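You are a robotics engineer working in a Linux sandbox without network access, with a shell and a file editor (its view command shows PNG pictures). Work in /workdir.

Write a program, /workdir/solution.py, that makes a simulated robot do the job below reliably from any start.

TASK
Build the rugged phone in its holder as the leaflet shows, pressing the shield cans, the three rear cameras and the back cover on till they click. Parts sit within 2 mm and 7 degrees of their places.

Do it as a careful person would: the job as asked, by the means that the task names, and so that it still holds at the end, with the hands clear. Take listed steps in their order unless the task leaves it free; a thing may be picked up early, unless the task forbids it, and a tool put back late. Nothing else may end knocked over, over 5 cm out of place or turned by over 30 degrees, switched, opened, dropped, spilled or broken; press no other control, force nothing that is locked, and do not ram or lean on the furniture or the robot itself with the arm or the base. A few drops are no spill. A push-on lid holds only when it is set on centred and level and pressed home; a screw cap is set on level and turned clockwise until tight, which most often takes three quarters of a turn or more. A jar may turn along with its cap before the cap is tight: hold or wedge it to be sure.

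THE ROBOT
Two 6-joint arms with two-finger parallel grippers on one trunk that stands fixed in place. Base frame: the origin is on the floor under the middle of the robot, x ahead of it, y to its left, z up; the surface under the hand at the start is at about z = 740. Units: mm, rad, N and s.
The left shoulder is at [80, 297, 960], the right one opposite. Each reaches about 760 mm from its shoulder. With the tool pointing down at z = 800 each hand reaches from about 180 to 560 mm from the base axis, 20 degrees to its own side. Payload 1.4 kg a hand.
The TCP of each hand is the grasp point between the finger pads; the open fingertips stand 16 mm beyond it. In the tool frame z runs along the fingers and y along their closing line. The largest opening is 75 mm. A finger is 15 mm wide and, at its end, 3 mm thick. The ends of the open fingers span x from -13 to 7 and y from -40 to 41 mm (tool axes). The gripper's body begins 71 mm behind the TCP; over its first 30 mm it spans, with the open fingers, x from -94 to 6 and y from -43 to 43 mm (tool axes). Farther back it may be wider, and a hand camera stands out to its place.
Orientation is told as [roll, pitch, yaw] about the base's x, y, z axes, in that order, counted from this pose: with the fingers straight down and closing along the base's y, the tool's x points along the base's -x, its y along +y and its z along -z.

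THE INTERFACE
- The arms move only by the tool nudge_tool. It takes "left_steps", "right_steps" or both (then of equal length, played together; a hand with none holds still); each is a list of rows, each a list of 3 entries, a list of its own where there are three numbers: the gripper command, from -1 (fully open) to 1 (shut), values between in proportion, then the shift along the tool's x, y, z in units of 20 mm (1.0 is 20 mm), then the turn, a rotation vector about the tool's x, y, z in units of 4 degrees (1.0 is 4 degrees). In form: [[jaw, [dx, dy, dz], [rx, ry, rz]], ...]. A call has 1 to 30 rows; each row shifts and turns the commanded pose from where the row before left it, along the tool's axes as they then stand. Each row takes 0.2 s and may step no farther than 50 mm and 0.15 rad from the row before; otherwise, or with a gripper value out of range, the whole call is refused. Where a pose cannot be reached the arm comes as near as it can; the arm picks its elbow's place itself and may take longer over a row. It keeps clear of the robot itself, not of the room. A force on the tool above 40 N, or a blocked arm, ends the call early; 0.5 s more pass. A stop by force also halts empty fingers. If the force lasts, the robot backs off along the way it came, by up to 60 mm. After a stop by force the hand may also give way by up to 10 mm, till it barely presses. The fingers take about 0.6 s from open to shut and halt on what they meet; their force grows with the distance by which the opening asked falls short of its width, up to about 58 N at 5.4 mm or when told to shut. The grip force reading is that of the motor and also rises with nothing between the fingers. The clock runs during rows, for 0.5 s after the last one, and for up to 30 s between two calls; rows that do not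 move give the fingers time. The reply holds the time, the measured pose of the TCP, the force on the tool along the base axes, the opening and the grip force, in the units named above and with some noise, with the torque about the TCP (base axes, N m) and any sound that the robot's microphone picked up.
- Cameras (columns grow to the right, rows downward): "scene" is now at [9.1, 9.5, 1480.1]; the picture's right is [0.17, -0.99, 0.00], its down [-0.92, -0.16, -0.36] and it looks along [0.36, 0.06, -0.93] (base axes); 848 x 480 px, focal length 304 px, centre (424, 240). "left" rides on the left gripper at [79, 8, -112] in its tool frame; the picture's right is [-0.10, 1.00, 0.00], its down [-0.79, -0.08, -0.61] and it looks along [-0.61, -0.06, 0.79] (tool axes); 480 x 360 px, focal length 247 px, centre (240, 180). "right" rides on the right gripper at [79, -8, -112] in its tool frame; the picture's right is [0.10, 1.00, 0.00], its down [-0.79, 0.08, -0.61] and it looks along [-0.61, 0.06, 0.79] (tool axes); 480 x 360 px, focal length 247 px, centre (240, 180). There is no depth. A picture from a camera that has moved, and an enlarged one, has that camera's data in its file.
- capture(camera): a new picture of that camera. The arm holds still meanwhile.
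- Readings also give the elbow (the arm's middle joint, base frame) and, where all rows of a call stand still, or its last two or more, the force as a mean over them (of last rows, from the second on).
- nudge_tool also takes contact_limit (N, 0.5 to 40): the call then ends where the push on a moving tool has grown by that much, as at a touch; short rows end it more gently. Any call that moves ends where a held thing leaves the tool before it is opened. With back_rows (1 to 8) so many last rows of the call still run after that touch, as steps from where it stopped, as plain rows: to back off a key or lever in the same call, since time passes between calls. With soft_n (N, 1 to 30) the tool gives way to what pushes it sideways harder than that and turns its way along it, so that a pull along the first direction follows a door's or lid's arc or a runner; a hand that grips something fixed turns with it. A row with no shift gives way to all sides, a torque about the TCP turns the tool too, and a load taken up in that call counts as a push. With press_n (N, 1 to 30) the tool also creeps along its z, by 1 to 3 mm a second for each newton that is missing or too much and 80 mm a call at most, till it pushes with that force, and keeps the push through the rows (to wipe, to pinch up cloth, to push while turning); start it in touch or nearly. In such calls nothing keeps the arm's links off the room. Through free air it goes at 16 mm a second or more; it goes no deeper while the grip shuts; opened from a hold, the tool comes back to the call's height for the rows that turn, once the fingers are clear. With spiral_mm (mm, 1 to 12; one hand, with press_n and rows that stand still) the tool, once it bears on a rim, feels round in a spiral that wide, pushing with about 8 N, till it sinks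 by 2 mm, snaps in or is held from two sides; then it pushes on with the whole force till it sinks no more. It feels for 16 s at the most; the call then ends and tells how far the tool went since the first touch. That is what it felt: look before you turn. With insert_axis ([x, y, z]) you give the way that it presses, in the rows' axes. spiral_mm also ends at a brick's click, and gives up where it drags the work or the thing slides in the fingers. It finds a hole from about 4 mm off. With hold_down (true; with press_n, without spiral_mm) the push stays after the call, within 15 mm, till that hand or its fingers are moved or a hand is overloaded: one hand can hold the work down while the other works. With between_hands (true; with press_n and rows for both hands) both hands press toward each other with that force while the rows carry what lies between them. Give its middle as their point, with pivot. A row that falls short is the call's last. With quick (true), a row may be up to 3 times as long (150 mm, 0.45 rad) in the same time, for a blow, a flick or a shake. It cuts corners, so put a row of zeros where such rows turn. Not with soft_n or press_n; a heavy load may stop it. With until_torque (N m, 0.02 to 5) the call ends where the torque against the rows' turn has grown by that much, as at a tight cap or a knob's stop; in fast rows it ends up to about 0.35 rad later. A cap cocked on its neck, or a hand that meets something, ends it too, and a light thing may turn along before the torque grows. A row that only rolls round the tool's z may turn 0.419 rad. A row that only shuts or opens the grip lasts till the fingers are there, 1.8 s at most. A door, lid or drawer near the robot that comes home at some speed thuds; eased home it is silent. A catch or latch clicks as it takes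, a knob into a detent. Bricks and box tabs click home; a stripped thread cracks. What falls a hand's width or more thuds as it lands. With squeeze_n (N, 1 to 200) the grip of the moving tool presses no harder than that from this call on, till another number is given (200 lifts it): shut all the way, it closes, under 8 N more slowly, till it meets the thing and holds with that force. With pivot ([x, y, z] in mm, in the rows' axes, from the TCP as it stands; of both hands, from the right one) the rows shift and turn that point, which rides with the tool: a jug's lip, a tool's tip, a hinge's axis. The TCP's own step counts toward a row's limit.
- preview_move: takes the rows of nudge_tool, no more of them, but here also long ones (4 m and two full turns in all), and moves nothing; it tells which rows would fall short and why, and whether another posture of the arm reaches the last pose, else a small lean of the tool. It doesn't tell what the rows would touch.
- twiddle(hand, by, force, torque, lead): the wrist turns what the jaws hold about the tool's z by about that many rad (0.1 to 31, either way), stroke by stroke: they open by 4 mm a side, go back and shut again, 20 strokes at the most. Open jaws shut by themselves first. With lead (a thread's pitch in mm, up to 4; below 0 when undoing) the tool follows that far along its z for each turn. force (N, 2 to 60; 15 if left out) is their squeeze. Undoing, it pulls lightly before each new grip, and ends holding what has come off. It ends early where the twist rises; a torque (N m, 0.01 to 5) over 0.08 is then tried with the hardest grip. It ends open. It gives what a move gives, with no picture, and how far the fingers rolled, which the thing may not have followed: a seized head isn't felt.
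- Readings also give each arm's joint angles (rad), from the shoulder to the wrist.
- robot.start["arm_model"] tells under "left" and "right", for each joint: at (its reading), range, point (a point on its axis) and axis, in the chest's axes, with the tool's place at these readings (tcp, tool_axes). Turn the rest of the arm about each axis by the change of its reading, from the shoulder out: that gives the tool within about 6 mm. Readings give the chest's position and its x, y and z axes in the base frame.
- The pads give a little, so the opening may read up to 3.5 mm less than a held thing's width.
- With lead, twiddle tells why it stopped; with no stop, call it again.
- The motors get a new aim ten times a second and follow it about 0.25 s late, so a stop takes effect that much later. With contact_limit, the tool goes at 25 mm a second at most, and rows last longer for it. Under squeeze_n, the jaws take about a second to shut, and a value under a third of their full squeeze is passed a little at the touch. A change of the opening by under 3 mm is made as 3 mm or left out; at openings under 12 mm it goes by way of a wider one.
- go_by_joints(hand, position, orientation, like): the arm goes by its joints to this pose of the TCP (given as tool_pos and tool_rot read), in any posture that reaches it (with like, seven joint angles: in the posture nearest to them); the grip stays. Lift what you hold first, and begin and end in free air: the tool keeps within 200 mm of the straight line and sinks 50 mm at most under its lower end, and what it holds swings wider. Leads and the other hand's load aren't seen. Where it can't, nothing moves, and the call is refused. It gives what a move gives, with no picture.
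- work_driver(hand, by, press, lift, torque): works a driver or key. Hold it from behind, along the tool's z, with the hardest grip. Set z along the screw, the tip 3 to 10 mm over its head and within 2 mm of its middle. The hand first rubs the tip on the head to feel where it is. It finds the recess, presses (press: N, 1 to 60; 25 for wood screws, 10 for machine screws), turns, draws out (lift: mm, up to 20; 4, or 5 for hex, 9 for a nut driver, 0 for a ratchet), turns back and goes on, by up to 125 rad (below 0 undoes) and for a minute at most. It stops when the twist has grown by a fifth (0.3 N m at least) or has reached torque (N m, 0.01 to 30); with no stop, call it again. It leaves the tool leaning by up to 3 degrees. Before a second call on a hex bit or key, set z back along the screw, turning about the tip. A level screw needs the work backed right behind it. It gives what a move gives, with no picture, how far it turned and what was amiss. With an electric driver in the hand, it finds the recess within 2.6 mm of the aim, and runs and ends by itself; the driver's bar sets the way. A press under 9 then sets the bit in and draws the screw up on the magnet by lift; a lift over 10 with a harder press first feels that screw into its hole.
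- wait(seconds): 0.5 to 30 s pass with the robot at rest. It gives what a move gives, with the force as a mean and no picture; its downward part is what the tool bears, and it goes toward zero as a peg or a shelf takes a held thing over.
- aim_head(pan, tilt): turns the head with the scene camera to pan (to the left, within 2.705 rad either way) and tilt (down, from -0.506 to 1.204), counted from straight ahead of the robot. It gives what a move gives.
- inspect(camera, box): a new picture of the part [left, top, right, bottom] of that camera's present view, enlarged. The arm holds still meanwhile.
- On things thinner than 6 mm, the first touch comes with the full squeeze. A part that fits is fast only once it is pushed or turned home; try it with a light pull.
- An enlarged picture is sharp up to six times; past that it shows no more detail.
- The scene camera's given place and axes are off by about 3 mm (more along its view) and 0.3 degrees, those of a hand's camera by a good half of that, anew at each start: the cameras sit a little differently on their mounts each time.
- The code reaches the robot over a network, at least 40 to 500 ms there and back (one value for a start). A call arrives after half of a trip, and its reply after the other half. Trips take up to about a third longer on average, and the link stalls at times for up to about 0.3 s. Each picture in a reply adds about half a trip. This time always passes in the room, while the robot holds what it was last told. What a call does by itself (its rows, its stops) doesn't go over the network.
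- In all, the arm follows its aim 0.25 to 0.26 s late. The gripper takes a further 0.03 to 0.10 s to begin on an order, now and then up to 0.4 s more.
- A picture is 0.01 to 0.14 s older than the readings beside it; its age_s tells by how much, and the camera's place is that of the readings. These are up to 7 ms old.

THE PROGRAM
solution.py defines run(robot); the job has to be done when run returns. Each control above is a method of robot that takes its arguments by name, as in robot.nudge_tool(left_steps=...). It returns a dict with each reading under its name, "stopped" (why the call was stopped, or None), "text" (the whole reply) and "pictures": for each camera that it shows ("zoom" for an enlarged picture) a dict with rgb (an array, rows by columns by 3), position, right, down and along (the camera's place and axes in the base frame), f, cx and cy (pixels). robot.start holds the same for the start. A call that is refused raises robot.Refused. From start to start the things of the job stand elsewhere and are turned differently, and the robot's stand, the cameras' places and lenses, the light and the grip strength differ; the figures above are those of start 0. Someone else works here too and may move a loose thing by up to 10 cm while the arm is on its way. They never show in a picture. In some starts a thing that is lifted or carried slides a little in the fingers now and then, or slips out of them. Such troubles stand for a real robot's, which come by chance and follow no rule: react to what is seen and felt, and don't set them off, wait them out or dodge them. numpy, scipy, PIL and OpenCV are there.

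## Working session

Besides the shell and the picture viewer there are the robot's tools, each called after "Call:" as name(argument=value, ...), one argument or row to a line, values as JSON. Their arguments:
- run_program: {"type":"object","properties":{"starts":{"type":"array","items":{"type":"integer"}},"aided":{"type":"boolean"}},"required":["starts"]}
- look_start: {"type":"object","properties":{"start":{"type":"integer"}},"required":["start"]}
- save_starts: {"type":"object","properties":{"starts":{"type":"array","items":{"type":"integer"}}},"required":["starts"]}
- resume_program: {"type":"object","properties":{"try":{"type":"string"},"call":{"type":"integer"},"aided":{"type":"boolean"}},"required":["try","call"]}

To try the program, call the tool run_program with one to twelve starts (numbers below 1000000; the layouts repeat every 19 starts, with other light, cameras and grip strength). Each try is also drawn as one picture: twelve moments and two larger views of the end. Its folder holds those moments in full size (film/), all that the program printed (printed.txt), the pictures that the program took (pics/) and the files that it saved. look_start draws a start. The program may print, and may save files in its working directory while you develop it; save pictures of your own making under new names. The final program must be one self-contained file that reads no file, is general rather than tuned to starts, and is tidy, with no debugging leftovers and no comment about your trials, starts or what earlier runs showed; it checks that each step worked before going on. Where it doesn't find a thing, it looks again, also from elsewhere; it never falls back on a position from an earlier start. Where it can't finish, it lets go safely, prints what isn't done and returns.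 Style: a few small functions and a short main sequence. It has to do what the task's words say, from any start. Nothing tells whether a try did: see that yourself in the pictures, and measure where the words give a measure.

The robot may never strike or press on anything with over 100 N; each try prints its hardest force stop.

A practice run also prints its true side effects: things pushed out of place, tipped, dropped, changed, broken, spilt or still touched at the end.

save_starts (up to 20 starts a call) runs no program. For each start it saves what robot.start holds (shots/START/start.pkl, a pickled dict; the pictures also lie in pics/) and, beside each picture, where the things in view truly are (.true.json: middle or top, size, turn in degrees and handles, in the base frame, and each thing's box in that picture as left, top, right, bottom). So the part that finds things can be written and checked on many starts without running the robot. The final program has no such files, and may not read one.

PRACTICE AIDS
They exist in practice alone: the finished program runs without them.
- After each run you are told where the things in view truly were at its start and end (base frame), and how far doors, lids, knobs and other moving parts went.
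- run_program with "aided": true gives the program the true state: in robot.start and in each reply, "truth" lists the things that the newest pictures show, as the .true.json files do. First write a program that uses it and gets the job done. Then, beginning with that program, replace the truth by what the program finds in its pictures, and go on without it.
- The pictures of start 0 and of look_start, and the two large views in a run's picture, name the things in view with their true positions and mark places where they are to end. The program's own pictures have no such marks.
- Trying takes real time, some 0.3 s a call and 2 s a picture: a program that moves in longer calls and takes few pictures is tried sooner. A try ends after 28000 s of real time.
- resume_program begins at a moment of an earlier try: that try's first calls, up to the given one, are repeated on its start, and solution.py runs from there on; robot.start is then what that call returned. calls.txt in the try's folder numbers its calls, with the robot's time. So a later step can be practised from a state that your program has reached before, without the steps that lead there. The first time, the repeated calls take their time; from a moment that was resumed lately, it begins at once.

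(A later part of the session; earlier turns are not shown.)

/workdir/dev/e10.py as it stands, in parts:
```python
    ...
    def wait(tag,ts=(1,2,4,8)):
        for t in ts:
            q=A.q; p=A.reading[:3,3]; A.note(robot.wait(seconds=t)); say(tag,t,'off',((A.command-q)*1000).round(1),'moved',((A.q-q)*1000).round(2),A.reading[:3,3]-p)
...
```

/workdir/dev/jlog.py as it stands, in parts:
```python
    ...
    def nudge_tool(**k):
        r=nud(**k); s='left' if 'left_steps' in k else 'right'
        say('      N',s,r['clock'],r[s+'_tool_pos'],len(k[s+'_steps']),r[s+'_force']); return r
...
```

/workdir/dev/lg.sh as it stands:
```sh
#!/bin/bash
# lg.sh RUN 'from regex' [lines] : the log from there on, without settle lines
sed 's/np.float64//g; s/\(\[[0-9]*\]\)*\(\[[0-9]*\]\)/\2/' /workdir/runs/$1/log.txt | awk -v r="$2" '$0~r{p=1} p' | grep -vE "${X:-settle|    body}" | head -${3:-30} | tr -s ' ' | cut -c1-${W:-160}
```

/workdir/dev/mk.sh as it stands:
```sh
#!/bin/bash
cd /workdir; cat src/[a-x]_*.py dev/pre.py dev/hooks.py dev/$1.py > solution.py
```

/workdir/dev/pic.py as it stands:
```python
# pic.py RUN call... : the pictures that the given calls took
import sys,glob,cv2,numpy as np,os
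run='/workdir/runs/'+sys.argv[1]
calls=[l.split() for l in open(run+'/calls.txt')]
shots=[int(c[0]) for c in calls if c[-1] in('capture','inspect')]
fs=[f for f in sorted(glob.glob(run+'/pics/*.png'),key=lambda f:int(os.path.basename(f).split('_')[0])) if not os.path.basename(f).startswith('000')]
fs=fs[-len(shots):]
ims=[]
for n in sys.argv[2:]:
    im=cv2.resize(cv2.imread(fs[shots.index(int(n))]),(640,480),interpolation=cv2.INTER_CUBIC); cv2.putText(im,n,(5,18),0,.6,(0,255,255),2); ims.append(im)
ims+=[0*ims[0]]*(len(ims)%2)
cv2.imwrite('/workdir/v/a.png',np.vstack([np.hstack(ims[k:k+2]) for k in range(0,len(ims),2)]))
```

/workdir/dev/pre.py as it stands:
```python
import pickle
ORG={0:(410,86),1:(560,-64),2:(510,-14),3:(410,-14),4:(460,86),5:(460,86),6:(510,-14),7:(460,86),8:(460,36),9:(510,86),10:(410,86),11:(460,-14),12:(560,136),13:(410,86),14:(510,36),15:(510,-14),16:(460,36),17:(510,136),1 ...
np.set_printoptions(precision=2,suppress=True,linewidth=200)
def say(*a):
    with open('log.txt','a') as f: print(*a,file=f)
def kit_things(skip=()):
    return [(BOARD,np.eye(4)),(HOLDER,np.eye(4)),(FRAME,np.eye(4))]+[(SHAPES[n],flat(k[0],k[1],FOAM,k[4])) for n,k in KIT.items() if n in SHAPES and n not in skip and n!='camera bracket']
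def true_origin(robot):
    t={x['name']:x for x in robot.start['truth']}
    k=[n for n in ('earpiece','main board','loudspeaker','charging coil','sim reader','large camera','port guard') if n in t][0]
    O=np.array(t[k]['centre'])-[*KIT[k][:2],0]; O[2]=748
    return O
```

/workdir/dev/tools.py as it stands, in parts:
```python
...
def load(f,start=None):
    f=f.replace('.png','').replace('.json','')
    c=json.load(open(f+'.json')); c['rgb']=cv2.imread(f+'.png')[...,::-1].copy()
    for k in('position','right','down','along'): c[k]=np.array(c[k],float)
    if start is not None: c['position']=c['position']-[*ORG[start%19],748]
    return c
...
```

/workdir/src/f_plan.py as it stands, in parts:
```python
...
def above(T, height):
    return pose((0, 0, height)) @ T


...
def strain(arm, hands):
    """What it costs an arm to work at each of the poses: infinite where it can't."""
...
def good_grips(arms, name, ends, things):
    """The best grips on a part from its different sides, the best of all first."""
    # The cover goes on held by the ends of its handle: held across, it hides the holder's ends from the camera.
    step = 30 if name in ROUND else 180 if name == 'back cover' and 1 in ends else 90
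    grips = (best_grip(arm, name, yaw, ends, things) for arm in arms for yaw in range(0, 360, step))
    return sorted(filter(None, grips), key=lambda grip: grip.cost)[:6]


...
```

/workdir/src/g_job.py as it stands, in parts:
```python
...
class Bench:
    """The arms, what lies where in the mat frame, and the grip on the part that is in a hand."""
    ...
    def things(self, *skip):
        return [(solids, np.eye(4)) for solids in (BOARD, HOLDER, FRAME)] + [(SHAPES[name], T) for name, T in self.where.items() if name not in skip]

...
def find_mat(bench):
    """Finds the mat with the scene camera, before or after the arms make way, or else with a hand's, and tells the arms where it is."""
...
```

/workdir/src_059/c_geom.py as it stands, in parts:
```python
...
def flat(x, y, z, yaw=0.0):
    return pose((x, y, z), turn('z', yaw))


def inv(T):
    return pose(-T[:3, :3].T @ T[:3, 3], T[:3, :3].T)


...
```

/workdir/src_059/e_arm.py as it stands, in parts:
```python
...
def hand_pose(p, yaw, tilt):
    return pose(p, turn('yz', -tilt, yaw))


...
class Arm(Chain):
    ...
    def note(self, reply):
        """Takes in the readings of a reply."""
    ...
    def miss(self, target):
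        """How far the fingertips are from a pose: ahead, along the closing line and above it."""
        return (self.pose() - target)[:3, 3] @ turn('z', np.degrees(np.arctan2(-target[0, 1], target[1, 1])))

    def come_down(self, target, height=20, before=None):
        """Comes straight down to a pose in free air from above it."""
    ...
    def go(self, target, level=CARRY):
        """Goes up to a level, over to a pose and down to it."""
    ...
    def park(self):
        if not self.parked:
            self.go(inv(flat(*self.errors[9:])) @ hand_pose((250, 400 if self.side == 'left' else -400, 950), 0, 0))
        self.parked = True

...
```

```bash
cd /workdir; cat > dev/creep2.py <<'E'
def run(robot):
    bench=Bench(robot); find_mat(bench); arm=bench.arms[0]; name='headphone socket'
    grip=good_grips([arm],name,{0:bench.where[name]},bench.things(name))[0]
    target=above(bench.where[name]@grip.hand,35); arm.jaw=37; arm.go(target)
    def rows(jaws,step=0,**k): arm.note(robot.nudge_tool(left_steps=[[1-j/37.5,[step*(-1)**i,0,0],[0,0,0]] for i,j in enumerate(jaws)],**k)); arm.jaw=jaws[-1]
    ways={'now':lambda:rows([14,14],squeeze_n=30),'one':lambda:rows([14],squeeze_n=30),'gradual':lambda:rows(list(np.linspace(37,14,8)),squeeze_n=30),
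      'slow':lambda:rows([14,14],squeeze_n=5),'small':lambda:rows([33,33],squeeze_n=30),'tiny move':lambda:rows([37]*6,0.001),'still':lambda:rows([37]*6),
      'free':lambda:rows([14,14],squeeze_n=200),'moving':lambda:rows([14]*6,0.001,squeeze_n=30),'open':lambda:rows([60,60],squeeze_n=30)}
    out={k:[] for k in ways}
    for k in range(12):
        for w,f in ways.items():
            arm.jaw=37; arm.come_down(target); arm.note(robot.wait(seconds=0.7)); z0=arm.reading[2,3]; t=arm.reply['clock']
            f(); out[w].append((arm.reading[2,3]-z0,arm.reply['clock']-t))
    for w,v in out.items(): v=np.array(v); say(w,'rms %.2f'%np.sqrt((v[:,0]**2).mean()),'t %.1f'%v[:,1].mean(),v[:,0].round(1))
E
dev/mk.sh creep2
```

```text
(no output)
```

Call:
run_program(
  starts=[85,110],
  aided=true,
)

```text
start 85: the program ran to its end; ended at 870 s after 372 calls; force stops 0; side effects: none; picture: runs/065_start85/film.png
truly, at the start (base frame, mm): earpiece middle [553.0, 311.0, 759.0], turned 0.0 degrees; selfie camera middle [553.0, 361.0, 759.0], turned -90.0 degrees; headphone socket middle [553.0, 408.0, 759.0], turned -90.0 degrees; loudspeaker middle [553.0, -169.0, 759.0], turned -90.0 degrees; vibration motor middle [553.0, -229.0, 759.0], turned -90.0 degrees; sim reader middle [488.0, -169.0, 759.0], turned 0.0 degrees; antenna strip middle [498.0, -229.0, 759.0], turned -90.0 degrees; antenna strip middle [453.0, -229.0, 759.0], turned -90.0 degrees; main board middle [513.0, 246.0, 758.0], turned -90.0 degrees; camera bracket middle [338.0, 270.0, 753.0], turned 122.0 degrees; charge port board middle [383.0, -169.0, 758.0], turned -90.0 degrees; port guard middle [383.0, -229.0, 759.0], turned -90.0 degrees; flat battery middle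 [523.0, -82.0, 760.0], turned -90.0 degrees; charging coil middle [388.0, -84.0, 758.0], turned -90.0 degrees; long shield can middle [483.0, 311.0, 758.0], turned -90.0 degrees; short shield can middle [483.0, 361.0, 758.0], turned 0.0 degrees
truly, at the end (base frame, mm): earpiece middle [553.0, 311.0, 759.0], turned 0.0 degrees; selfie camera middle [553.0, 361.0, 759.0], turned -90.0 degrees; headphone socket middle [553.0, 408.0, 759.0], turned -90.0 degrees; loudspeaker middle [553.0, -169.0, 759.0], turned -90.0 degrees; vibration motor middle [553.0, -229.0, 759.0], turned -90.0 degrees; sim reader middle [488.0, -169.0, 759.0], turned 0.0 degrees; main board middle [513.0, 246.0, 758.0], turned -90.0 degrees; camera bracket middle [338.0, 270.0, 753.0], turned 122.0 degrees; charge port board middle [383.0, -169.0, 758.0], turned -90.0 degrees; port guard middle [383.0, -229.0, 759.0], turned -90.0 degrees; flat battery middle [523.0, -82.0, 760.0], turned -90.0 degrees; charging coil middle [388.0, -84.0, 758.0], turned -90.0 degrees; long shield can middle [483.0, 311.0, 758.0], turned -90.0 degrees; short shield can middle [483.0, 361.0, 758.0], turned 0.0 degrees; large camera middle [413.0, 311.0, 760.0], turned -90.0 degrees; medium camera middle [413.0, 361.0, 760.0], turned -90.0 degrees

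start 110: the program ran to its end; ended at 766 s after 373 calls; force stops 0; side effects: none; picture: runs/065_start110/film.png
truly, at the start (base frame, mm): earpiece middle [553.0, 211.0, 759.0], turned 0.0 degrees; selfie camera middle [553.0, 261.0, 759.0], turned -90.0 degrees; headphone socket middle [553.0, 308.0, 759.0], turned -90.0 degrees; loudspeaker middle [553.0, -269.0, 759.0], turned -90.0 degrees; vibration motor middle [553.0, -329.0, 759.0], turned -90.0 degrees; sim reader middle [488.0, -269.0, 759.0], turned 0.0 degrees; antenna strip middle [498.0, -329.0, 759.0], turned -90.0 degrees; antenna strip middle [453.0, -329.0, 759.0], turned -90.0 degrees; main board middle [513.0, 146.0, 758.0], turned -90.0 degrees; camera bracket middle [349.0, 281.0, 751.0], turned 136.0 degrees; charge port board middle [383.0, -269.0, 758.0], turned -90.0 degrees; port guard middle [383.0, -329.0, 759.0], turned -90.0 degrees; flat battery middle [523.0, -182.0, 760.0], turned -90.0 degrees; charging coil middle [388.0, -184.0, 758.0], turned -90.0 degrees; long shield can middle [483.0, 211.0, 758.0], turned -90.0 degrees; short shield can middle [483.0, 261.0, 758.0], turned 0.0 degrees
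truly, at the end (base frame, mm): earpiece middle [553.0, 211.0, 759.0], turned 0.0 degrees; selfie camera middle [553.0, 261.0, 759.0], turned -90.0 degrees; headphone socket middle [553.0, 308.0, 759.0], turned -90.0 degrees; loudspeaker middle [553.0, -269.0, 759.0], turned -90.0 degrees; vibration motor middle [553.0, -329.0, 759.0], turned -90.0 degrees; sim reader middle [488.0, -269.0, 759.0], turned 0.0 degrees; antenna strip middle [498.0, -329.0, 759.0], turned -90.0 degrees; antenna strip middle [453.0, -329.0, 759.0], turned -90.0 degrees; main board middle [513.0, 146.0, 758.0], turned -90.0 degrees; camera bracket middle [349.0, 281.0, 751.0], turned 136.0 degrees; charge port board middle [383.0, -269.0, 758.0], turned -90.0 degrees; port guard middle [383.0, -329.0, 759.0], turned -90.0 degrees; flat battery middle [523.0, -182.0, 760.0], turned -90.0 degrees; charging coil middle [388.0, -184.0, 758.0], turned -90.0 degrees; long shield can middle [483.0, 211.0, 758.0], turned -90.0 degrees; short shield can middle [483.0, 261.0, 758.0], turned 0.0 degrees
```

```bash
cd /workdir; cat runs/065_start*/log.txt | tr -s ' ' | cut -c1-200 
```

```text
[1]mat scene [513.61 -18.5 746.88] 0.1 [0.79 0.28]
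now rms 0.83 t 1.7 [ 0.8 0.3 -0.1 0.1 0. 0. 1.2 1.3 -1.9 0. 0.8 0.4]
one rms 0.82 t 1.5 [ 0. 0.1 0.5 -0. 1.7 -1.9 0.7 -0.3 -0.3 0.8 -0.3 0. ]
gradual rms 1.15 t 2.3 [ 2. 0. 0.2 0.1 1.1 2.8 -0.9 0.9 0.6 -0.9 -0.1 0.1]
slow rms 0.59 t 2.4 [ 0.1 1.2 -0.8 0.8 -0.7 0.7 0.1 0. 0. 0.3 -0.6 0.1]
small rms 1.04 t 1.1 [-0.6 0.1 0. -0. -0.4 0.5 -3.5 0. 0. -0. 0.1 -0.1]
tiny move rms 0.05 t 1.8 [ 0. 0. 0. 0. 0. -0.1 0. 0. -0.1 0. 0. 0.1]
still rms 0.06 t 1.9 [ 0. 0. -0.1 0. 0.1 0. 0.1 0. 0. 0.1 0.1 0. ]
free rms 0.24 t 1.3 [ 0.4 -0. -0.1 -0.7 0. 0. 0.2 -0.1 0. -0. 0.1 -0. ]
moving rms 0.92 t 2.6 [-0.1 0. 0.7 2.1 -1.4 1.1 0.4 0.1 -1.1 -0.2 -0.5 0.7]
open rms 0.25 t 1.3 [ 0.5 0.6 0. 0. -0.1 -0. 0.1 -0. 0.3 -0.2 -0. 0.1]
[1]mat scene [514.59 85.38 748.69] -0.43 [0.67 0.3 ]
now rms 2.83 t 2.0 [-3.9 -2.5 -0.1 -1.1 0.2 0. 0.2 2.5 0.2 1.7 -6. -5.3]
one rms 1.81 t 1.8 [-1.4 0.4 -1.9 -0.5 -3.8 -1.4 -0.6 0.7 1.5 -3.6 0.1 0.8]
gradual rms 2.02 t 2.7 [-3.1 -1.3 -0.4 1.1 -1.7 -3.5 -3.1 -0.7 1.6 0.8 2.8 0.2]
slow rms 1.65 t 2.6 [ 0.3 1. 1.9 -1.9 2.9 0.1 0.6 0.1 2.4 0.3 2.8 1.4]
small rms 2.53 t 1.4 [ 0.1 0.1 -1.7 3.3 -2.6 0.2 -2.4 -4.4 -0.2 0. -2. 5.2]
tiny move rms 0.13 t 2.1 [ 0.1 -0.1 0. 0.1 0.2 0.1 0.1 0.2 0.1 0. 0.1 0.2]
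still rms 0.08 t 2.1 [0.1 0.1 0.1 0.1 0. 0.1 0. 0.1 0.1 0. 0. 0.1]
free rms 1.42 t 1.5 [-3.7 -0.8 0.1 0.1 -0.2 0.1 -2.2 0.2 -1.8 -1.1 -0.6 0.1]
moving rms 3.00 t 2.8 [-2.1 2.2 2.4 8.7 -0.4 -2.6 -0.9 0.6 0.3 -0.1 3. 0. ]
open rms 3.03 t 1.5 [ 2.7 -3.5 -0.2 4.8 -5.8 1.9 0. 1.6 0.2 0.1 0.1 5.2]
```

```bash
cd /workdir; cat > dev/creep2.py <<'E'
def run(robot):
    bench=Bench(robot); find_mat(bench); rows=[]; rng=np.random.default_rng(1)
    for arm,s in zip(bench.arms,(1,-1)):
        back=inv(flat(*arm.errors[9:]))
        for x,y in ((400,330),(470,360),(510,380),(550,400),(590,420),(560,100)):
            for tilt in (-5,10,25,38):
                for yaw in (0,-90*s):
                    target=back@hand_pose((x,s*y,800),yaw,tilt)
                    if not np.isfinite(strain(arm,[target])[0]): continue
                    try:
                        arm.jaw=37; arm.go(target,70)
                        for k in range(3):
                            arm.come_down(target); p=arm.reading[:3,3]; land=arm.miss(target)
                            arm.grip(14,squeeze_n=30); p1=arm.reading[:3,3]
                            arm.grip(37); p2=arm.reading[:3,3]
                            rows.append((s,x,y,tilt,yaw,*arm.q,*land,*(p1-p),*(p2-p1)))
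                    except Failed as why: say(why)
        arm.park()
    pickle.dump(np.array(rows),open('creep.pkl','wb'))
E
dev/mk.sh creep2
```

```text
(no output)
```

Call:
run_program(
  starts=[85,110,107,100],
  aided=true,
)

```text
start 85: the program ran to its end; ended at 1904 s after 763 calls; force stops 0; side effects: none; picture: runs/066_start85/film.png
truly, at the start (base frame, mm): earpiece middle [553.0, 311.0, 759.0], turned 0.0 degrees; selfie camera middle [553.0, 361.0, 759.0], turned -90.0 degrees; headphone socket middle [553.0, 408.0, 759.0], turned -90.0 degrees; loudspeaker middle [553.0, -169.0, 759.0], turned -90.0 degrees; vibration motor middle [553.0, -229.0, 759.0], turned -90.0 degrees; sim reader middle [488.0, -169.0, 759.0], turned 0.0 degrees; antenna strip middle [498.0, -229.0, 759.0], turned -90.0 degrees; antenna strip middle [453.0, -229.0, 759.0], turned -90.0 degrees; main board middle [513.0, 246.0, 758.0], turned -90.0 degrees; camera bracket middle [338.0, 270.0, 753.0], turned 122.0 degrees; charge port board middle [383.0, -169.0, 758.0], turned -90.0 degrees; port guard middle [383.0, -229.0, 759.0], turned -90.0 degrees; flat battery middle [523.0, -82.0, 760.0], turned -90.0 degrees; charging coil middle [388.0, -84.0, 758.0], turned -90.0 degrees; long shield can middle [483.0, 311.0, 758.0], turned -90.0 degrees; short shield can middle [483.0, 361.0, 758.0], turned 0.0 degrees
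truly, at the end (base frame, mm): earpiece middle [553.0, 311.0, 759.0], turned 0.0 degrees; selfie camera middle [553.0, 361.0, 759.0], turned -90.0 degrees; headphone socket middle [553.0, 408.0, 759.0], turned -90.0 degrees; loudspeaker middle [553.0, -169.0, 759.0], turned -90.0 degrees; vibration motor middle [553.0, -229.0, 759.0], turned -90.0 degrees; sim reader middle [488.0, -169.0, 759.0], turned 0.0 degrees; antenna strip middle [453.0, -229.0, 759.0], turned -90.0 degrees; main board middle [513.0, 246.0, 758.0], turned -90.0 degrees; camera bracket middle [338.0, 270.0, 753.0], turned 122.0 degrees; charge port board middle [383.0, -169.0, 758.0], turned -90.0 degrees; port guard middle [383.0, -229.0, 759.0], turned -90.0 degrees; flat battery middle [523.0, -82.0, 760.0], turned -90.0 degrees; charging coil middle [388.0, -84.0, 758.0], turned -90.0 degrees; long shield can middle [483.0, 311.0, 758.0], turned -90.0 degrees; short shield can middle [483.0, 361.0, 758.0], turned 0.0 degrees; large camera middle [413.0, 311.0, 760.0], turned -90.0 degrees

start 110: the program ran to its end; ended at 1707 s after 763 calls; force stops 0; side effects: none; picture: runs/066_start110/film.png
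truly, at the start (base frame, mm): earpiece middle [553.0, 211.0, 759.0], turned 0.0 degrees; selfie camera middle [553.0, 261.0, 759.0], turned -90.0 degrees; headphone socket middle [553.0, 308.0, 759.0], turned -90.0 degrees; loudspeaker middle [553.0, -269.0, 759.0], turned -90.0 degrees; vibration motor middle [553.0, -329.0, 759.0], turned -90.0 degrees; sim reader middle [488.0, -269.0, 759.0], turned 0.0 degrees; antenna strip middle [498.0, -329.0, 759.0], turned -90.0 degrees; antenna strip middle [453.0, -329.0, 759.0], turned -90.0 degrees; main board middle [513.0, 146.0, 758.0], turned -90.0 degrees; camera bracket middle [349.0, 281.0, 751.0], turned 136.0 degrees; charge port board middle [383.0, -269.0, 758.0], turned -90.0 degrees; port guard middle [383.0, -329.0, 759.0], turned -90.0 degrees; flat battery middle [523.0, -182.0, 760.0], turned -90.0 degrees; charging coil middle [388.0, -184.0, 758.0], turned -90.0 degrees; long shield can middle [483.0, 211.0, 758.0], turned -90.0 degrees; short shield can middle [483.0, 261.0, 758.0], turned 0.0 degrees
truly, at the end (base frame, mm): earpiece middle [553.0, 211.0, 759.0], turned 0.0 degrees; selfie camera middle [553.0, 261.0, 759.0], turned -90.0 degrees; headphone socket middle [553.0, 308.0, 759.0], turned -90.0 degrees; loudspeaker middle [553.0, -269.0, 759.0], turned -90.0 degrees; vibration motor middle [553.0, -329.0, 759.0], turned -90.0 degrees; sim reader middle [488.0, -269.0, 759.0], turned 0.0 degrees; antenna strip middle [498.0, -329.0, 759.0], turned -90.0 degrees; antenna strip middle [453.0, -329.0, 759.0], turned -90.0 degrees; main board middle [513.0, 146.0, 758.0], turned -90.0 degrees; camera bracket middle [349.0, 281.0, 751.0], turned 136.0 degrees; charge port board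 middle [383.0, -269.0, 758.0], turned -90.0 degrees; port guard middle [383.0, -329.0, 759.0], turned -90.0 degrees; flat battery middle [523.0, -182.0, 760.0], turned -90.0 degrees; charging coil middle [388.0, -184.0, 758.0], turned -90.0 degrees; long shield can middle [483.0, 211.0, 758.0], turned -90.0 degrees; short shield can middle [483.0, 261.0, 758.0], turned 0.0 degrees

start 107: the program ran to its end; ended at 1711 s after 764 calls; force stops 0; side effects: none; picture: runs/066_start107/film.png
truly, at the start (base frame, mm): earpiece middle [603.0, 361.0, 759.0], turned 0.0 degrees; selfie camera middle [603.0, 411.0, 759.0], turned -90.0 degrees; headphone socket middle [603.0, 458.0, 759.0], turned -90.0 degrees; loudspeaker middle [603.0, -119.0, 759.0], turned -90.0 degrees; vibration motor middle [603.0, -179.0, 759.0], turned -90.0 degrees; sim reader middle [538.0, -119.0, 759.0], turned 0.0 degrees; antenna strip middle [548.0, -179.0, 759.0], turned -90.0 degrees; antenna strip middle [503.0, -179.0, 759.0], turned -90.0 degrees; main board middle [563.0, 296.0, 758.0], turned -90.0 degrees; camera bracket middle [541.0, 451.0, 751.0], turned 120.0 degrees; charge port board middle [433.0, -119.0, 758.0], turned -90.0 degrees; port guard middle [433.0, -179.0, 759.0], turned -90.0 degrees; flat battery middle [573.0, -32.0, 760.0], turned -90.0 degrees; charging coil middle [438.0, -34.0, 758.0], turned -90.0 degrees; long shield can middle [533.0, 361.0, 758.0], turned -90.0 degrees; short shield can middle [533.0, 411.0, 758.0], turned 0.0 degrees
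truly, at the end (base frame, mm): earpiece middle [603.0, 361.0, 759.0], turned 0.0 degrees; selfie camera middle [603.0, 411.0, 759.0], turned -90.0 degrees; headphone socket middle [603.0, 458.0, 759.0], turned -90.0 degrees; loudspeaker middle [603.0, -119.0, 759.0], turned -90.0 degrees; vibration motor middle [603.0, -179.0, 759.0], turned -90.0 degrees; sim reader middle [538.0, -119.0, 759.0], turned 0.0 degrees; antenna strip middle [548.0, -179.0, 759.0], turned -90.0 degrees; antenna strip middle [503.0, -179.0, 759.0], turned -90.0 degrees; main board middle [563.0, 296.0, 758.0], turned -90.0 degrees; camera bracket middle [541.0, 451.0, 751.0], turned 120.0 degrees; charge port board middle [433.0, -119.0, 758.0], turned -90.0 degrees; port guard middle [433.0, -179.0, 759.0], turned -90.0 degrees; flat battery middle [573.0, -32.0, 760.0], turned -90.0 degrees; charging coil middle [438.0, -34.0, 758.0], turned -90.0 degrees; long shield can middle [533.0, 361.0, 758.0], turned -90.0 degrees; short shield can middle [533.0, 411.0, 758.0], turned 0.0 degrees

start 100: the program ran to its end; ended at 1760 s after 764 calls; force stops 0; side effects: none; picture: runs/066_start100/film.png
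truly, at the start (base frame, mm): earpiece middle [503.0, 311.0, 759.0], turned 0.0 degrees; selfie camera middle [503.0, 361.0, 759.0], turned -90.0 degrees; headphone socket middle [503.0, 408.0, 759.0], turned -90.0 degrees; loudspeaker middle [503.0, -169.0, 759.0], turned -90.0 degrees; vibration motor middle [503.0, -229.0, 759.0], turned -90.0 degrees; sim reader middle [438.0, -169.0, 759.0], turned 0.0 degrees; antenna strip middle [448.0, -229.0, 759.0], turned -90.0 degrees; antenna strip middle [403.0, -229.0, 759.0], turned -90.0 degrees; main board middle [463.0, 246.0, 758.0], turned -90.0 degrees; camera bracket middle [438.0, 424.0, 751.0], turned -64.0 degrees; charge port board middle [333.0, -169.0, 758.0], turned -90.0 degrees; port guard middle [333.0, -229.0, 759.0], turned -90.0 degrees; flat battery middle [473.0, -82.0, 760.0], turned -90.0 degrees; charging coil middle [338.0, -84.0, 758.0], turned -90.0 degrees; long shield can middle [433.0, 311.0, 758.0], turned -90.0 degrees; short shield can middle [433.0, 361.0, 758.0], turned 0.0 degrees
truly, at the end (base frame, mm): earpiece middle [503.0, 311.0, 759.0], turned 0.0 degrees; selfie camera middle [503.0, 361.0, 759.0], turned -90.0 degrees; headphone socket middle [503.0, 408.0, 759.0], turned -90.0 degrees; loudspeaker middle [503.0, -169.0, 759.0], turned -90.0 degrees; vibration motor middle [503.0, -229.0, 759.0], turned -90.0 degrees; sim reader middle [438.0, -169.0, 759.0], turned 0.0 degrees; antenna strip middle [448.0, -229.0, 759.0], turned -90.0 degrees; antenna strip middle [403.0, -229.0, 759.0], turned -90.0 degrees; main board middle [463.0, 246.0, 758.0], turned -90.0 degrees; camera bracket middle [438.0, 424.0, 751.0], turned -64.0 degrees; charge port board middle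 [333.0, -169.0, 758.0], turned -90.0 degrees; port guard middle [333.0, -229.0, 759.0], turned -90.0 degrees; flat battery middle [473.0, -82.0, 760.0], turned -90.0 degrees; charging coil middle [338.0, -84.0, 758.0], turned -90.0 degrees; long shield can middle [433.0, 311.0, 758.0], turned -90.0 degrees; short shield can middle [433.0, 361.0, 758.0], turned 0.0 degrees
```

```bash
cd /workdir; cat > dev/t64.py <<'E'
import pickle,numpy as np,glob
np.set_printoptions(precision=2,suppress=True,linewidth=220)
for f in sorted(glob.glob('runs/066*/creep.pkl')):
    r=pickle.load(open(f,'rb')); print(f,len(r))
    q=r[:,5:11]; c=np.linalg.norm(r[:,14:17],axis=1); o=np.linalg.norm(r[:,17:20],axis=1)
    for lo,hi in ((.4,.6),(.6,.8),(.8,1),(1,1.2),(1.2,1.4),(1.4,2.5)):
        k=(q[:,2]>=lo)&(q[:,2]<hi)
        if k.any(): print('  elbow',lo,hi,'n',k.sum(),'shut rms %.2f max %.1f'%(np.sqrt((c[k]**2).mean()),c[k].max()),'open rms %.2f'%np.sqrt((o[k]**2).mean()),'land z sd %.2f'%r[k,13].std(), '| by wrist',[ '%.1f'%np.sqrt((c[m]**2).mean()) if m.any() else '-' for a,b in ((0,.6),(.6,.9),(.9,1.2),(1.2,2)) for m in [k&(q[:,3]>=a)&(q[:,3]<b)]],'| side',['%.1f'%np.sqrt((c[k&(r[:,0]==s)]**2).mean()) for s in (1,-1)],'| yaw',['%.1f'%np.sqrt((c[k&((r[:,4]==0)==s)]**2).mean()) for s in (1,0)])
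E
python3 dev/t64.py
```

```text
runs/066_start100/creep.pkl 186
  elbow 0.6 0.8 n 6 shut rms 1.84 max 3.9 open rms 0.49 land z sd 2.42 | by wrist ['-', '-', '1.8', '-'] | side ['1.2', '2.3'] | yaw ['nan', '1.8']
  elbow 0.8 1 n 23 shut rms 1.47 max 4.1 open rms 0.64 land z sd 1.41 | by wrist ['-', '-', '1.4', '1.6'] | side ['1.1', '1.7'] | yaw ['0.4', '1.7']
  elbow 1 1.2 n 25 shut rms 0.83 max 2.7 open rms 0.21 land z sd 0.77 | by wrist ['-', '0.8', '0.9', '-'] | side ['0.9', '0.8'] | yaw ['0.7', '1.1']
  elbow 1.2 1.4 n 18 shut rms 0.70 max 1.9 open rms 0.33 land z sd 0.94 | by wrist ['-', '0.5', '0.8', '-'] | side ['0.9', '0.4'] | yaw ['0.5', '0.8']
  elbow 1.4 2.5 n 108 shut rms 0.62 max 1.9 open rms 0.25 land z sd 0.94 | by wrist ['0.6', '0.7', '0.7', '-'] | side ['0.6', '0.6'] | yaw ['0.6', '0.7']
runs/066_start107/creep.pkl 186
  elbow 0.6 0.8 n 6 shut rms 3.02 max 5.5 open rms 0.73 land z sd 3.29 | by wrist ['-', '-', '3.0', '-'] | side ['4.0', '1.4'] | yaw ['nan', '3.0']
  elbow 0.8 1 n 20 shut rms 1.42 max 3.5 open rms 0.40 land z sd 1.53 | by wrist ['-', '-', '1.5', '1.1'] | side ['1.5', '1.3'] | yaw ['1.7', '1.3']
  elbow 1 1.2 n 28 shut rms 0.87 max 2.5 open rms 0.56 land z sd 1.29 | by wrist ['-', '0.7', '1.0', '0.5'] | side ['0.9', '0.8'] | yaw ['0.7', '1.1']
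  elbow 1.2 1.4 n 18 shut rms 1.03 max 2.4 open rms 0.40 land z sd 0.98 | by wrist ['-', '0.7', '1.2', '-'] | side ['1.1', '1.0'] | yaw ['0.7', '1.2']
  elbow 1.4 2.5 n 108 shut rms 0.73 max 2.5 open rms 0.31 land z sd 0.82 | by wrist ['0.7', '0.7', '1.0', '-'] | side ['0.8', '0.7'] | yaw ['0.7', '0.8']
runs/066_start110/creep.pkl 186
  elbow 0.6 0.8 n 6 shut rms 4.73 max 7.3 open rms 2.32 land z sd 4.88 | by wrist ['-', '-', '4.7', '-'] | side ['5.0', '4.4'] | yaw ['nan', '4.7']
  elbow 0.8 1 n 24 shut rms 1.32 max 4.4 open rms 1.12 land z sd 3.06 | by wrist ['-', '-', '1.1', '1.9'] | side ['0.7', '1.7'] | yaw ['1.5', '1.3']
  elbow 1 1.2 n 24 shut rms 0.97 max 2.1 open rms 0.58 land z sd 1.38 | by wrist ['-', '0.8', '1.1', '-'] | side ['0.9', '1.0'] | yaw ['0.9', '1.0']
  elbow 1.2 1.4 n 18 shut rms 1.01 max 2.3 open rms 0.34 land z sd 1.00 | by wrist ['-', '0.4', '1.2', '-'] | side ['1.0', '1.0'] | yaw ['0.4', '1.2']
  elbow 1.4 2.5 n 108 shut rms 0.74 max 1.8 open rms 0.31 land z sd 0.79 | by wrist ['0.6', '0.8', '0.8', '-'] | side ['0.6', '0.8'] | yaw ['0.7', '0.9']
runs/066_start85/creep.pkl 186
  elbow 0.6 0.8 n 6 shut rms 3.17 max 5.3 open rms 4.15 land z sd 2.94 | by wrist ['-', '-', '3.2', '-'] | side ['4.3', '1.1'] | yaw ['nan', '3.2']
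  elbow 0.8 1 n 20 shut rms 1.89 max 4.3 open rms 1.69 land z sd 2.23 | by wrist ['-', '-', '1.8', '2.1'] | side ['1.8', '2.0'] | yaw ['2.1', '1.8']
  elbow 1 1.2 n 28 shut rms 1.25 max 3.3 open rms 0.47 land z sd 1.79 | by wrist ['-', '0.7', '1.5', '-'] | side ['0.9', '1.5'] | yaw ['0.9', '1.7']
  elbow 1.2 1.4 n 18 shut rms 0.87 max 2.4 open rms 0.38 land z sd 0.77 | by wrist ['-', '1.3', '0.5', '-'] | side ['0.9', '0.8'] | yaw ['1.3', '0.5']
  elbow 1.4 2.5 n 108 shut rms 0.82 max 3.0 open rms 0.40 land z sd 1.01 | by wrist ['0.7', '0.7', '1.2', '-'] | side ['0.9', '0.7'] | yaw ['0.8', '0.8']/workdir/dev/t64.py:8: RuntimeWarning: Mean of empty slice.
  if k.any(): print('  elbow',lo,hi,'n',k.sum(),'shut rms %.2f max %.1f'%(np.sqrt((c[k]**2).mean()),c[k].max()),'open rms %.2f'%np.sqrt((o[k]**2).mean()),'land z sd %.2f'%r[k,13].std(), '| by wrist',[ '%.1f'%np.sqrt((c[m]**2).mean()) if m.any() else '-' for a,b in ((0,.6),(.6,.9),(.9,1.2),(1.2,2)) for m in [k&(q[:,3]>=a)&(q[:,3]<b)]],'| side',['%.1f'%np.sqrt((c[k&(r[:,0]==s)]**2).mean()) for s in (1,-1)],'| yaw',['%.1f'%np.sqrt((c[k&((r[:,4]==0)==s)]**2).mean()) for s in (1,0)])
numpy/_core/_methods.py:144: RuntimeWarning: invalid value encountered in scalar divide
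  ret = ret.dtype.type(ret / rcount)
```

```bash
cd /workdir; python3 dev/pic.py 062_start100 795 800 807 811 && echo ok
```

```text
ok
```

View /workdir/v/a.png

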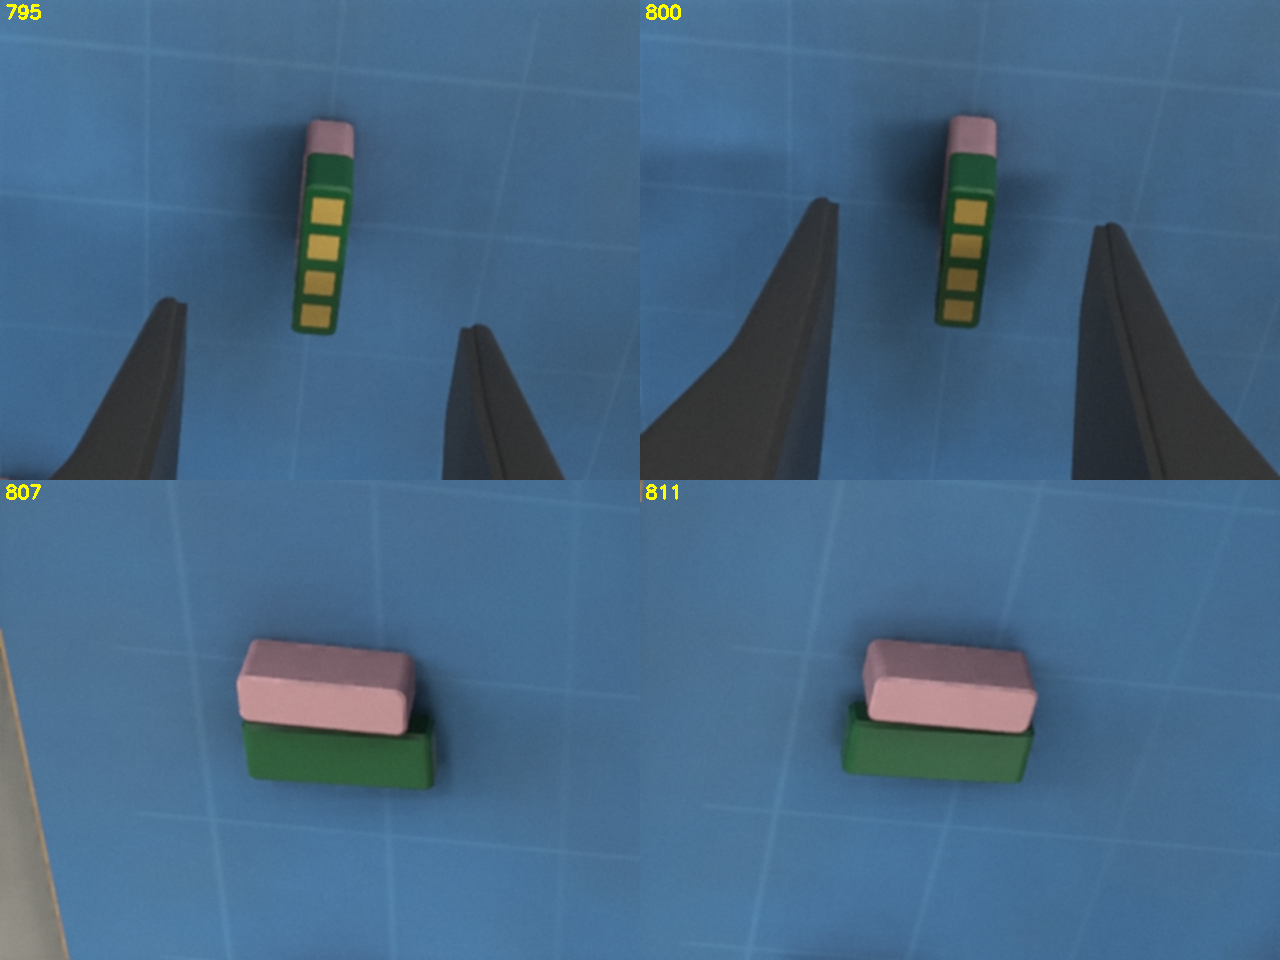

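```bash
cd /workdir; export W=125; dev/lg.sh 062_start102 '^port guard' 9; echo; dev/lg.sh 062_start103 '^charge port' 26; echo; dev/lg.sh 062_start104 '^charge port' 14; echo;  dev/lg.sh 062_start110 '^battery' 22
```

```text
port guard right 90 5 cost 0.2 [(22.0), (12.0)] clock 1072.5
[79] see [0.93 0.72] 0.88 [ 0.78 -0.78 0.02] [0. 0. 0.2] | 0.98 [ 1.06 0.13 -1.2 ] [ 0.3 -0. 0.2]
[80] see [0.91 0.81] 0.55 [ 1.05 -3.38 4.59] [ 0.3 -0. -0. ]
[81] see [0.93 0.84] 0.6 [ 0.72 -3.29 3.9 ] [ 0.3 0. -0.2]
[82] see [0.96 0.9 ] 0.54 [-0.09 -0.58 0.56] [ 0.1 -0. 0.1]
[83] see [0.95 0.91] 0.56 [ 0.01 -0.12 0.2 ] [ 0. -0. -0.]
 gripped 0.0 of 50 in hand [-0.26 0.51 0.36] [ 0.2 -0.13 0.01]
FAILED port guard the fingers missed the port guard [('left', 47.0), ('right', 0.0)] True
 released [0. 0. 0.] [-0.39 -0.06 -0.28] 0.1

charge port board right 90 5 cost 0.2 [(22.0), (12.0)] clock 960.3
[58] see [0.87 0.9 ] 0.78 [-0.26 -0.14 0.23] [0.1 0.1 0.2]
[59] see [0.93 0.93] 0.75 [-0.02 0.06 -0.05] [-0. 0.1 0. ]
 gripped 45.3 of 46 in hand [0.97 0.12 0.47] [-0.06 0.01 0.32]
 down 0 rim 8.0 1.7 [0.81 0.66] [0.6 0.3 1.78] [ 0.1 0. -0.1] F [-4.3 -2.4 0.1] width 45.3
 down 1 rim 8.0 1.7 [0.79 0.73] [ 0.2 1.5 10.65] [ 0.1 -0.3 -0. ] F [-2.4 -1. 3.2] width 45.3
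 down 2 rim 8.0 1.7 [0.8 0.7] [ 0.64 -0.41 1.93] [-0.1 -0. -0.1] F [-1.1 0.8 1.9] width 45.3
 down 3 rim 8.0 1.7 [0.83 0.71] [-0.24 -0.17 1.88] [-0.3 0.2 -0.1] F [-1.8 -1.5 1.5] width 45.3
FAILED charge port board the charge port board does not seat [('left', 46.8), ('right', 45.3)] True
 laying aside charge port board 4.2226345083487935 [-127. -255. 7.85]
 down 0 rim 0.0 1.7 [0.93 0.95] [0.86 0.34 1.25] [-0. -0. 0.2] F [-1.1 -0.1 2. ] width 45.3
 released [0. 0. 0.] [ 0.32 0.12 -0.09] 0.5
[64] examined charge port board [0.61 0.03 0.45 0.03] [-125.9 -254.65 7.69] 0.1 lean 3.1 evidence 0.18 
[65] level 0.58 [-126.08 -254.73 7.83] 0.3
AGAIN charge port board [-126.08 -180.63 -9.57] [0. 0.2 0.3]
charge port board left 270 25 cost 2.06 [(22.0), (12.0)] clock 809.3
[66] see [0.86 0.76] 0.91 [ 0.31 -0.02 0.24] [ 0.6 0.1 -0.2]
[67] see [0.85 0.75] 0.84 [0.1 0.22 0.16] [ 0.4 0.1 -0.1]
[68] see [0.84 0.74] 0.84 [0.02 0.08 0.05] [ 0.3 0.1 -0.2]
[69] see [0.83 0.75] 0.84 [-0.03 -0.33 -0.15] [0.1 0. 0. ]
 crept [-1.71 0.22 -3.67]
[70] see [0.86 0.75] 0.84 [0.19 0.28 0.14] [-0. 0. -0.]
[71] see [0.84 0.73] 0.86 [ 0.19 -0.32 -0.11] [0.1 0. 0.1]
 gripped 45.3 of 46 in hand [2.05 1.16 1.62] [ 0.22 -0.15 0.19]
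 down 0 rim 8.0 1.7 [0.77 0.67] [ 0.5 -0.75 0.71] [-0.5 -0. -0. ] F [-4.9 2. 2.3] width 45.3
 released [0. 0. 0.] [-3.1 0.54 1.05] 0.2

charge port board right 90 20 cost 1.78 [(22.0), (12.0)] clock 948.3
[60] see [0.91 0.92] 0.76 [-0.19 -0.34 0.28] [0.2 0.1 0.3]
[61] see [0.9 0.93] 0.76 [ 0.05 0.23 -0.23] [0.1 0. 0. ]
[62] see [0.89 0.93] 0.74 [-0.1 -0.05 0.08] [0. 0. 0.]
[63] see [0.91 0.93] 0.74 [ 0.14 -0.15 -0.02] [0. 0. 0.1]
 gripped 45.2 of 46 in hand [-0.21 -1.89 -0.48] [-0.08 -0.03 0.05]
 down 0 rim 8.0 1.7 [0.75 0.62] [1.9 2.47 9.61] [ 1.2 -0.3 -0.2] F [1. 1. 3.1] width 45.2
 down 1 rim 8.0 1.7 [0.74 0.61] [ 0.06 -0.32 0.59] [ 0.4 0.5 -0. ] F [-7.3 -4.7 0.2] width 45.2
 released [0. 0. 0.] [ 1.6 -0.53 -0.82] 0.1
[64] see [0.75 0.52] 0.34 [-0.28 -0.08 -0.04] [ 1.4 -1.7 -2.7] | 0.47 [-0.28 -4.03 -0.21] [ 1.7 -0.9 -1.3]
 left [-0.22 -4.35 -0.21] [ 1.7 -0.9 -1.4]
FAILED charge port board the charge port board lies amiss [('left', 46.9), ('right', 58.1)] False
[70] examined charge port board [0.81 0.13 0.45 0.1 ] [ -0.59 -74.22 18.9 ] -0.2 lean 0.9 evidence 0.3 
DONE charge port board 1022

battery right 90 15 cost 0.54 [(21.0), (12.0)] clock 1111.0
[86] see [0.79 0.76] 0.8 [-0.18 -0.15 0.31] [ 0.5 -0.1 -0. ]
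[87] see [0.78 0.75] 0.77 [-0.07 0.09 0.07] [ 0.1 -0. -0. ]
 gripped 53.2 of 54 in hand [ 0.12 -0.47 -0.17] [ 0.05 -0.03 0.04]
 down 0 rim 9.6 1.7 [0.7 0.59] [0.15 0.19 2.7 ] [ 0.4 0.2 -0. ] F [4.3 2.5 1.2] width 53.0
 down 1 rim 9.6 1.7 [0.7 0.56] [0.25 0.3 2.77] [ 0.4 0. -0.1] F [0.3 0.5 1.6] width 53.0
 down 2 rim 9.6 1.7 [0.69 0.6 ] [0.12 0.07 2.66] [ 0.3 -0.1 -0.1] F [-1.2 0.1 0.8] width 53.0
FAILED battery the battery does not seat [('left', 46.8), ('right', 53.0)] True
 laying aside battery inf [-180. 220. 0.]
 released [0. 0. 0.] [0.15 0.17 0.16] 0.0
[93] examined battery [0.89 0.35 0.58 0.36] [ -0.19 -10.15 15.96] 0.3 lean 0.3 evidence 0.63 
DONE battery 1204
charging coil right 300 0 cost 2.25 [(8.0), (8.0)] clock 1194.5
[94] see [0.89 0.86] 0.84 [-0.12 0.04 0.02] [ 0.3 -0.1 0. ]
[95] see [0.93 0.92] 0.83 [ 0.08 -0.16 -0.24] [ 0.1 -0.1 0. ]
[96] see [0.92 0.91] 0.82 [0.14 0.33 0.08] [-0. -0.1 0.1]
 gripped 40.4 of 41.6 in hand [-0.49 1.74 -0.31] [0.43 0. 0.02]
 down 0 rim 3.0 1.7 [0.62 0.58] [ 0.49 -0.08 0.34] [ 0.4 0.2 -0.1] F [3.9 1.5 2.1] width 40.2
 released [0. 0. 0.] [1.38 0.76 0.19] -0.4
[97] see [0.63 0.57] 0.64 [-0.34 -0.46 0.03] [-0.4 0.1 -0.5]
 left [ 0.15 -0.54 0.03] [-0.4 0.1 -0.6]
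DONE charging coil 1283
```

```bash
cd /workdir; export W=110; X='see' dev/lg.sh 062_start105 '^charging coil' 28 | tr '\n' ';' | sed 's/settle//g'; echo; echo; X=see dev/lg.sh 062_start108 '^battery' 28 | tr '\n' ';'| sed 's/settle//g'; echo; echo; X=see dev/lg.sh 062_start107 '^near ant' 28 | tr '\n' ';'| sed 's/settle//g'; echo; echo; dev/lg.sh 062_start108 '^port guard' 12; echo; dev/lg.sh 062_start100 '^small cam' 16
```

```text
charging coil left 270 0 cost 1.88 [(8.0), (8.0)] clock 731.0;  0 [-0.28 -2.29 17.01];  1 [ 1.03 -0.01 1.78];  2 [0.21 0.52 1.19];  0 [-1.57 0.99 1.66];  1 [0.05 0.3 1.62];  2 [0.26 0.17 1.83];  0 [-0.16 -0.33 1.69];  1 [ 0.84 -0.04 1.84];  2 [-0.38 0.11 1.98];  0 [0.87 0.43 1.92];  1 [1.32 0.63 1.52];  2 [0.31 0.29 1.65];  0 [-1.3 0.03 1.78];  1 [-1.74 0.47 1.29];  2 [0.47 1.97 1.5 ];  0 [0.16 0.47 1.87];  1 [0.34 0.27 1.76];  2 [-0.7 0.22 1.59];  0 [0.91 1.25 1.7 ];  1 [-0.98 1.41 1.46];  2 [-1.69 -0.08 1.89];  0 [-1.29 -0.51 1.61];  1 [0.28 1.24 1.34];  2 [0.09 0.22 1.66];FAILED charging coil the fingers do not get round the charging coil [('left', 50.2), ('right', 66.1)] False;[87] examined charging coil [0.73 0.28 0.73 0.28] [-122.41 -169.73 8.29] 0.2 lean 0.2 evidence 0.66 ;[88] level 0.66 [-122.32 -169.54 7.92] 0.1;

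battery left 270 10 cost 0.36 [(21.0), (12.0)] clock 1050.8;  0 [-1.78 -0.34 14.64];  1 [0.28 0.53 1.88];  2 [-2.04 -2.18 -8.47];  0 [-3.46 -2.95 -5.84];  1 [2.62 1.78 2.71];  2 [1.3 1.06 3.6 ];  0 [ 0.03 -0.37 1.22];  1 [2.1 1.73 4.56];  2 [ 0.17 -0.08 -3.7 ];  0 [ 0.09 -0.04 1.56];  1 [-1.9 -1.7 -6.35];  2 [3.72 3.94 5. ];  0 [-0.04 -2.38 -4.12];  1 [-0.81 -0.43 -5.3 ];  2 [1.46 0.5 1.31];  0 [0.65 1.11 0.38]; crept [1.55 2.84 4.9 ];  0 [2.29 4.4 5.09];  1 [ 0.23 0.08 -4.12];  2 [1.46 0.42 1.09];  0 [1.49 3.15 1.2 ];  1 [ 0.54 1.07 -2.6 ];  2 [ 1.35 0.97 -0.24];FAILED battery the fingers do not get round the battery [('left', 74.8), ('right', 17.0)] False;[102] examined battery [0.84 0.34 0.6 0.33] [ 9.93 -169.68 8.16] 0.2 lean 0.4 evidence 0.68 ;[103] level 0.86 [ 10.11 -169.72 7.89] 0.2;AGAIN battery [ 10.11 -159.72 -7.51] [ 0.1 -0.4 0.2];

near antenna strip right 0 5 cost 0.2 [(22.0), 12] ('via', array([ -80., -120., 0.]), (135.0)) clock 1299.6;  0 [ 0.81 0.05 17.96];  1 [-0.15 0.01 0.52];  2 [-0.87 -0.49 -1.46];  0 [1.08 0.2 0.61];  1 [-0.16 0.24 -0.96];  2 [-0.06 0.24 -1.16];  0 [ 0.82 0.04 -0.4 ]; gripped 19.1 of 20 in hand [-1.28 -0.08 0.22] [ 0.07 0.01 -0.03];  0 [-0.76 -0.43 4.51];  1 [ 0.81 3.19 -2.75];  2 [ 0.74 -0.01 -0.95]; down 0 rim 0.0 1.7 [0.88 0.88] [ 0.16 0.31 -0.81] [-0.1 -0.1 0.2] F [-1.3 -0.6 3. ] width 19.1; released [0. 0. 0.] [-0.78 -0.71 0.83] -0.1; left [0.36 0.48 0.02] [-0.1 -2.1 -0.1];AGAIN near antenna strip [-47.99 -86.08 -15.38] [ 2.4 -1.1 134.8];near antenna strip left 270 5 cost 0.2 [(22.0), (12.0)] clock 1367.0;  0 [ 1.55 1.35 14.81];  1 [ 0.15 -1.01 -1.36];  2 [0.16 0.62 0.5 ];  0 [ 0.71 0.05 -0.66];  1 [-0.13 -0.22 -0.65];  2 [-0.41 0.98 -1.69];  0 [0.16 0.35 0.81];  1 [-0.06 1.19 -0.82];  2 [-0.65 0.16 -1.95];  0 [-0.45 -0.22 -0.67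];  1 [-0.38 0.52 0.85];

port guard right 90 5 cost 0.2 [(22.0), (12.0)] clock 898.4
[73] see [0.91 0.73] 0.82 [ 0.47 -0.78 0.07] [ 0.1 -0. 0.2]
[74] see [0.89 0.68] 0.82 [ 0.44 1.18 -1.79] [0.3 0. 0.1]
[75] see [0.91 0.69] 0.73 [ 0.35 0.07 -0.21] [ 0.5 -0. 0.1]
 gripped 49.3 of 50 in hand [ 0.07 0.97 -0.31] [ 0.19 -0.19 0.06]
 down 0 rim 6.6 1.7 [0.79 0.72] [ 0.49 -0.31 1.3 ] [0.2 0.1 0.2] F [0.4 0.9 0.9] width 49.3
 released [0. 0. 0.] [ 0.04 0.05 -0. ] 0.6
[76] see [0.81 0.77] 0.7 [-0.32 1.05 0.34] [8.4 1. 0. ] | 0.76 [-0.36 0.96 0.29] [2.2 1. 0.1]
 left [0.17 0.74 0.34] [8.4 1. 0.2]
FAILED port guard the port guard lies amiss [('left', 58.5), ('right', 62.6)] False
[82] examined port guard [0.8 0.12 0.65 0.13] [ 0.43 -73.44 19.02] -0.1 lean 2.6 evidence 0.84 
DONE port guard 1067

small camera left 0 5 cost 0.9 [(22.0), (5.0)] clock 720.4
[49] see [0.88 0.9 ] 0.78 [ 0.17 -0.2 -0. ] [ 0. -0. -0.2]
[50] see [0.89 0.91] 0.77 [-0.08 0.06 -0. ] [ 0. -0. 0.4]
 gripped 11.0 of 12 in hand [-0.49 0.07 -0.22] [0.03 0.07 0.21]
 down 0 rim 1.4 2.3 [0.72 0.71] [0.12 0.39 0.81] [-0.2 -0.2 0.4] F [ 0.4 -0.9 1.8] width 11.0
 released [0. 0. 0.] [-0.01 0.06 0.09] -0.1
[51] see [0.72 0.71] 0.76 [ 0.27 -0.22 -0. ] [ 1. -0.8 -6.6]
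 left [0.4 0.17 1.2 ] [ 1.4 -0.6 -6.2]
FAILED small camera the small camera lies amiss [('left', 16.9), ('right', 75.1)] False
[57] examined small camera [0.84 0.84 0.84 0.84] [22.82 54.19 20.75] -9.2 lean 0.3 evidence 0.31 
[58] level 0.62 [23.72 54.42 19.31] -9.2
AGAIN small camera [0.85 0.3 0.11] [ 0.4 0.2 -9. ]
small camera left 270 5 cost 1.65 [(8.0), (8.0)] clock 780.3
[59] see [0.64 0.63] 0.35 [-0.8 -0.27 0. ] [ 0. -0. 1.3] | 0.8 [-0.88 -1.37 0. ] [-0. -0. -0.3]
[60] see [0.64 0.61] 0.73 [-0. -0.04 -0. ] [ 0. -0. -0.1]
[61] see [0.66 0.59] 0.65 [-0.1 -0.07 0. ] [-0. -0. -0.1]
```

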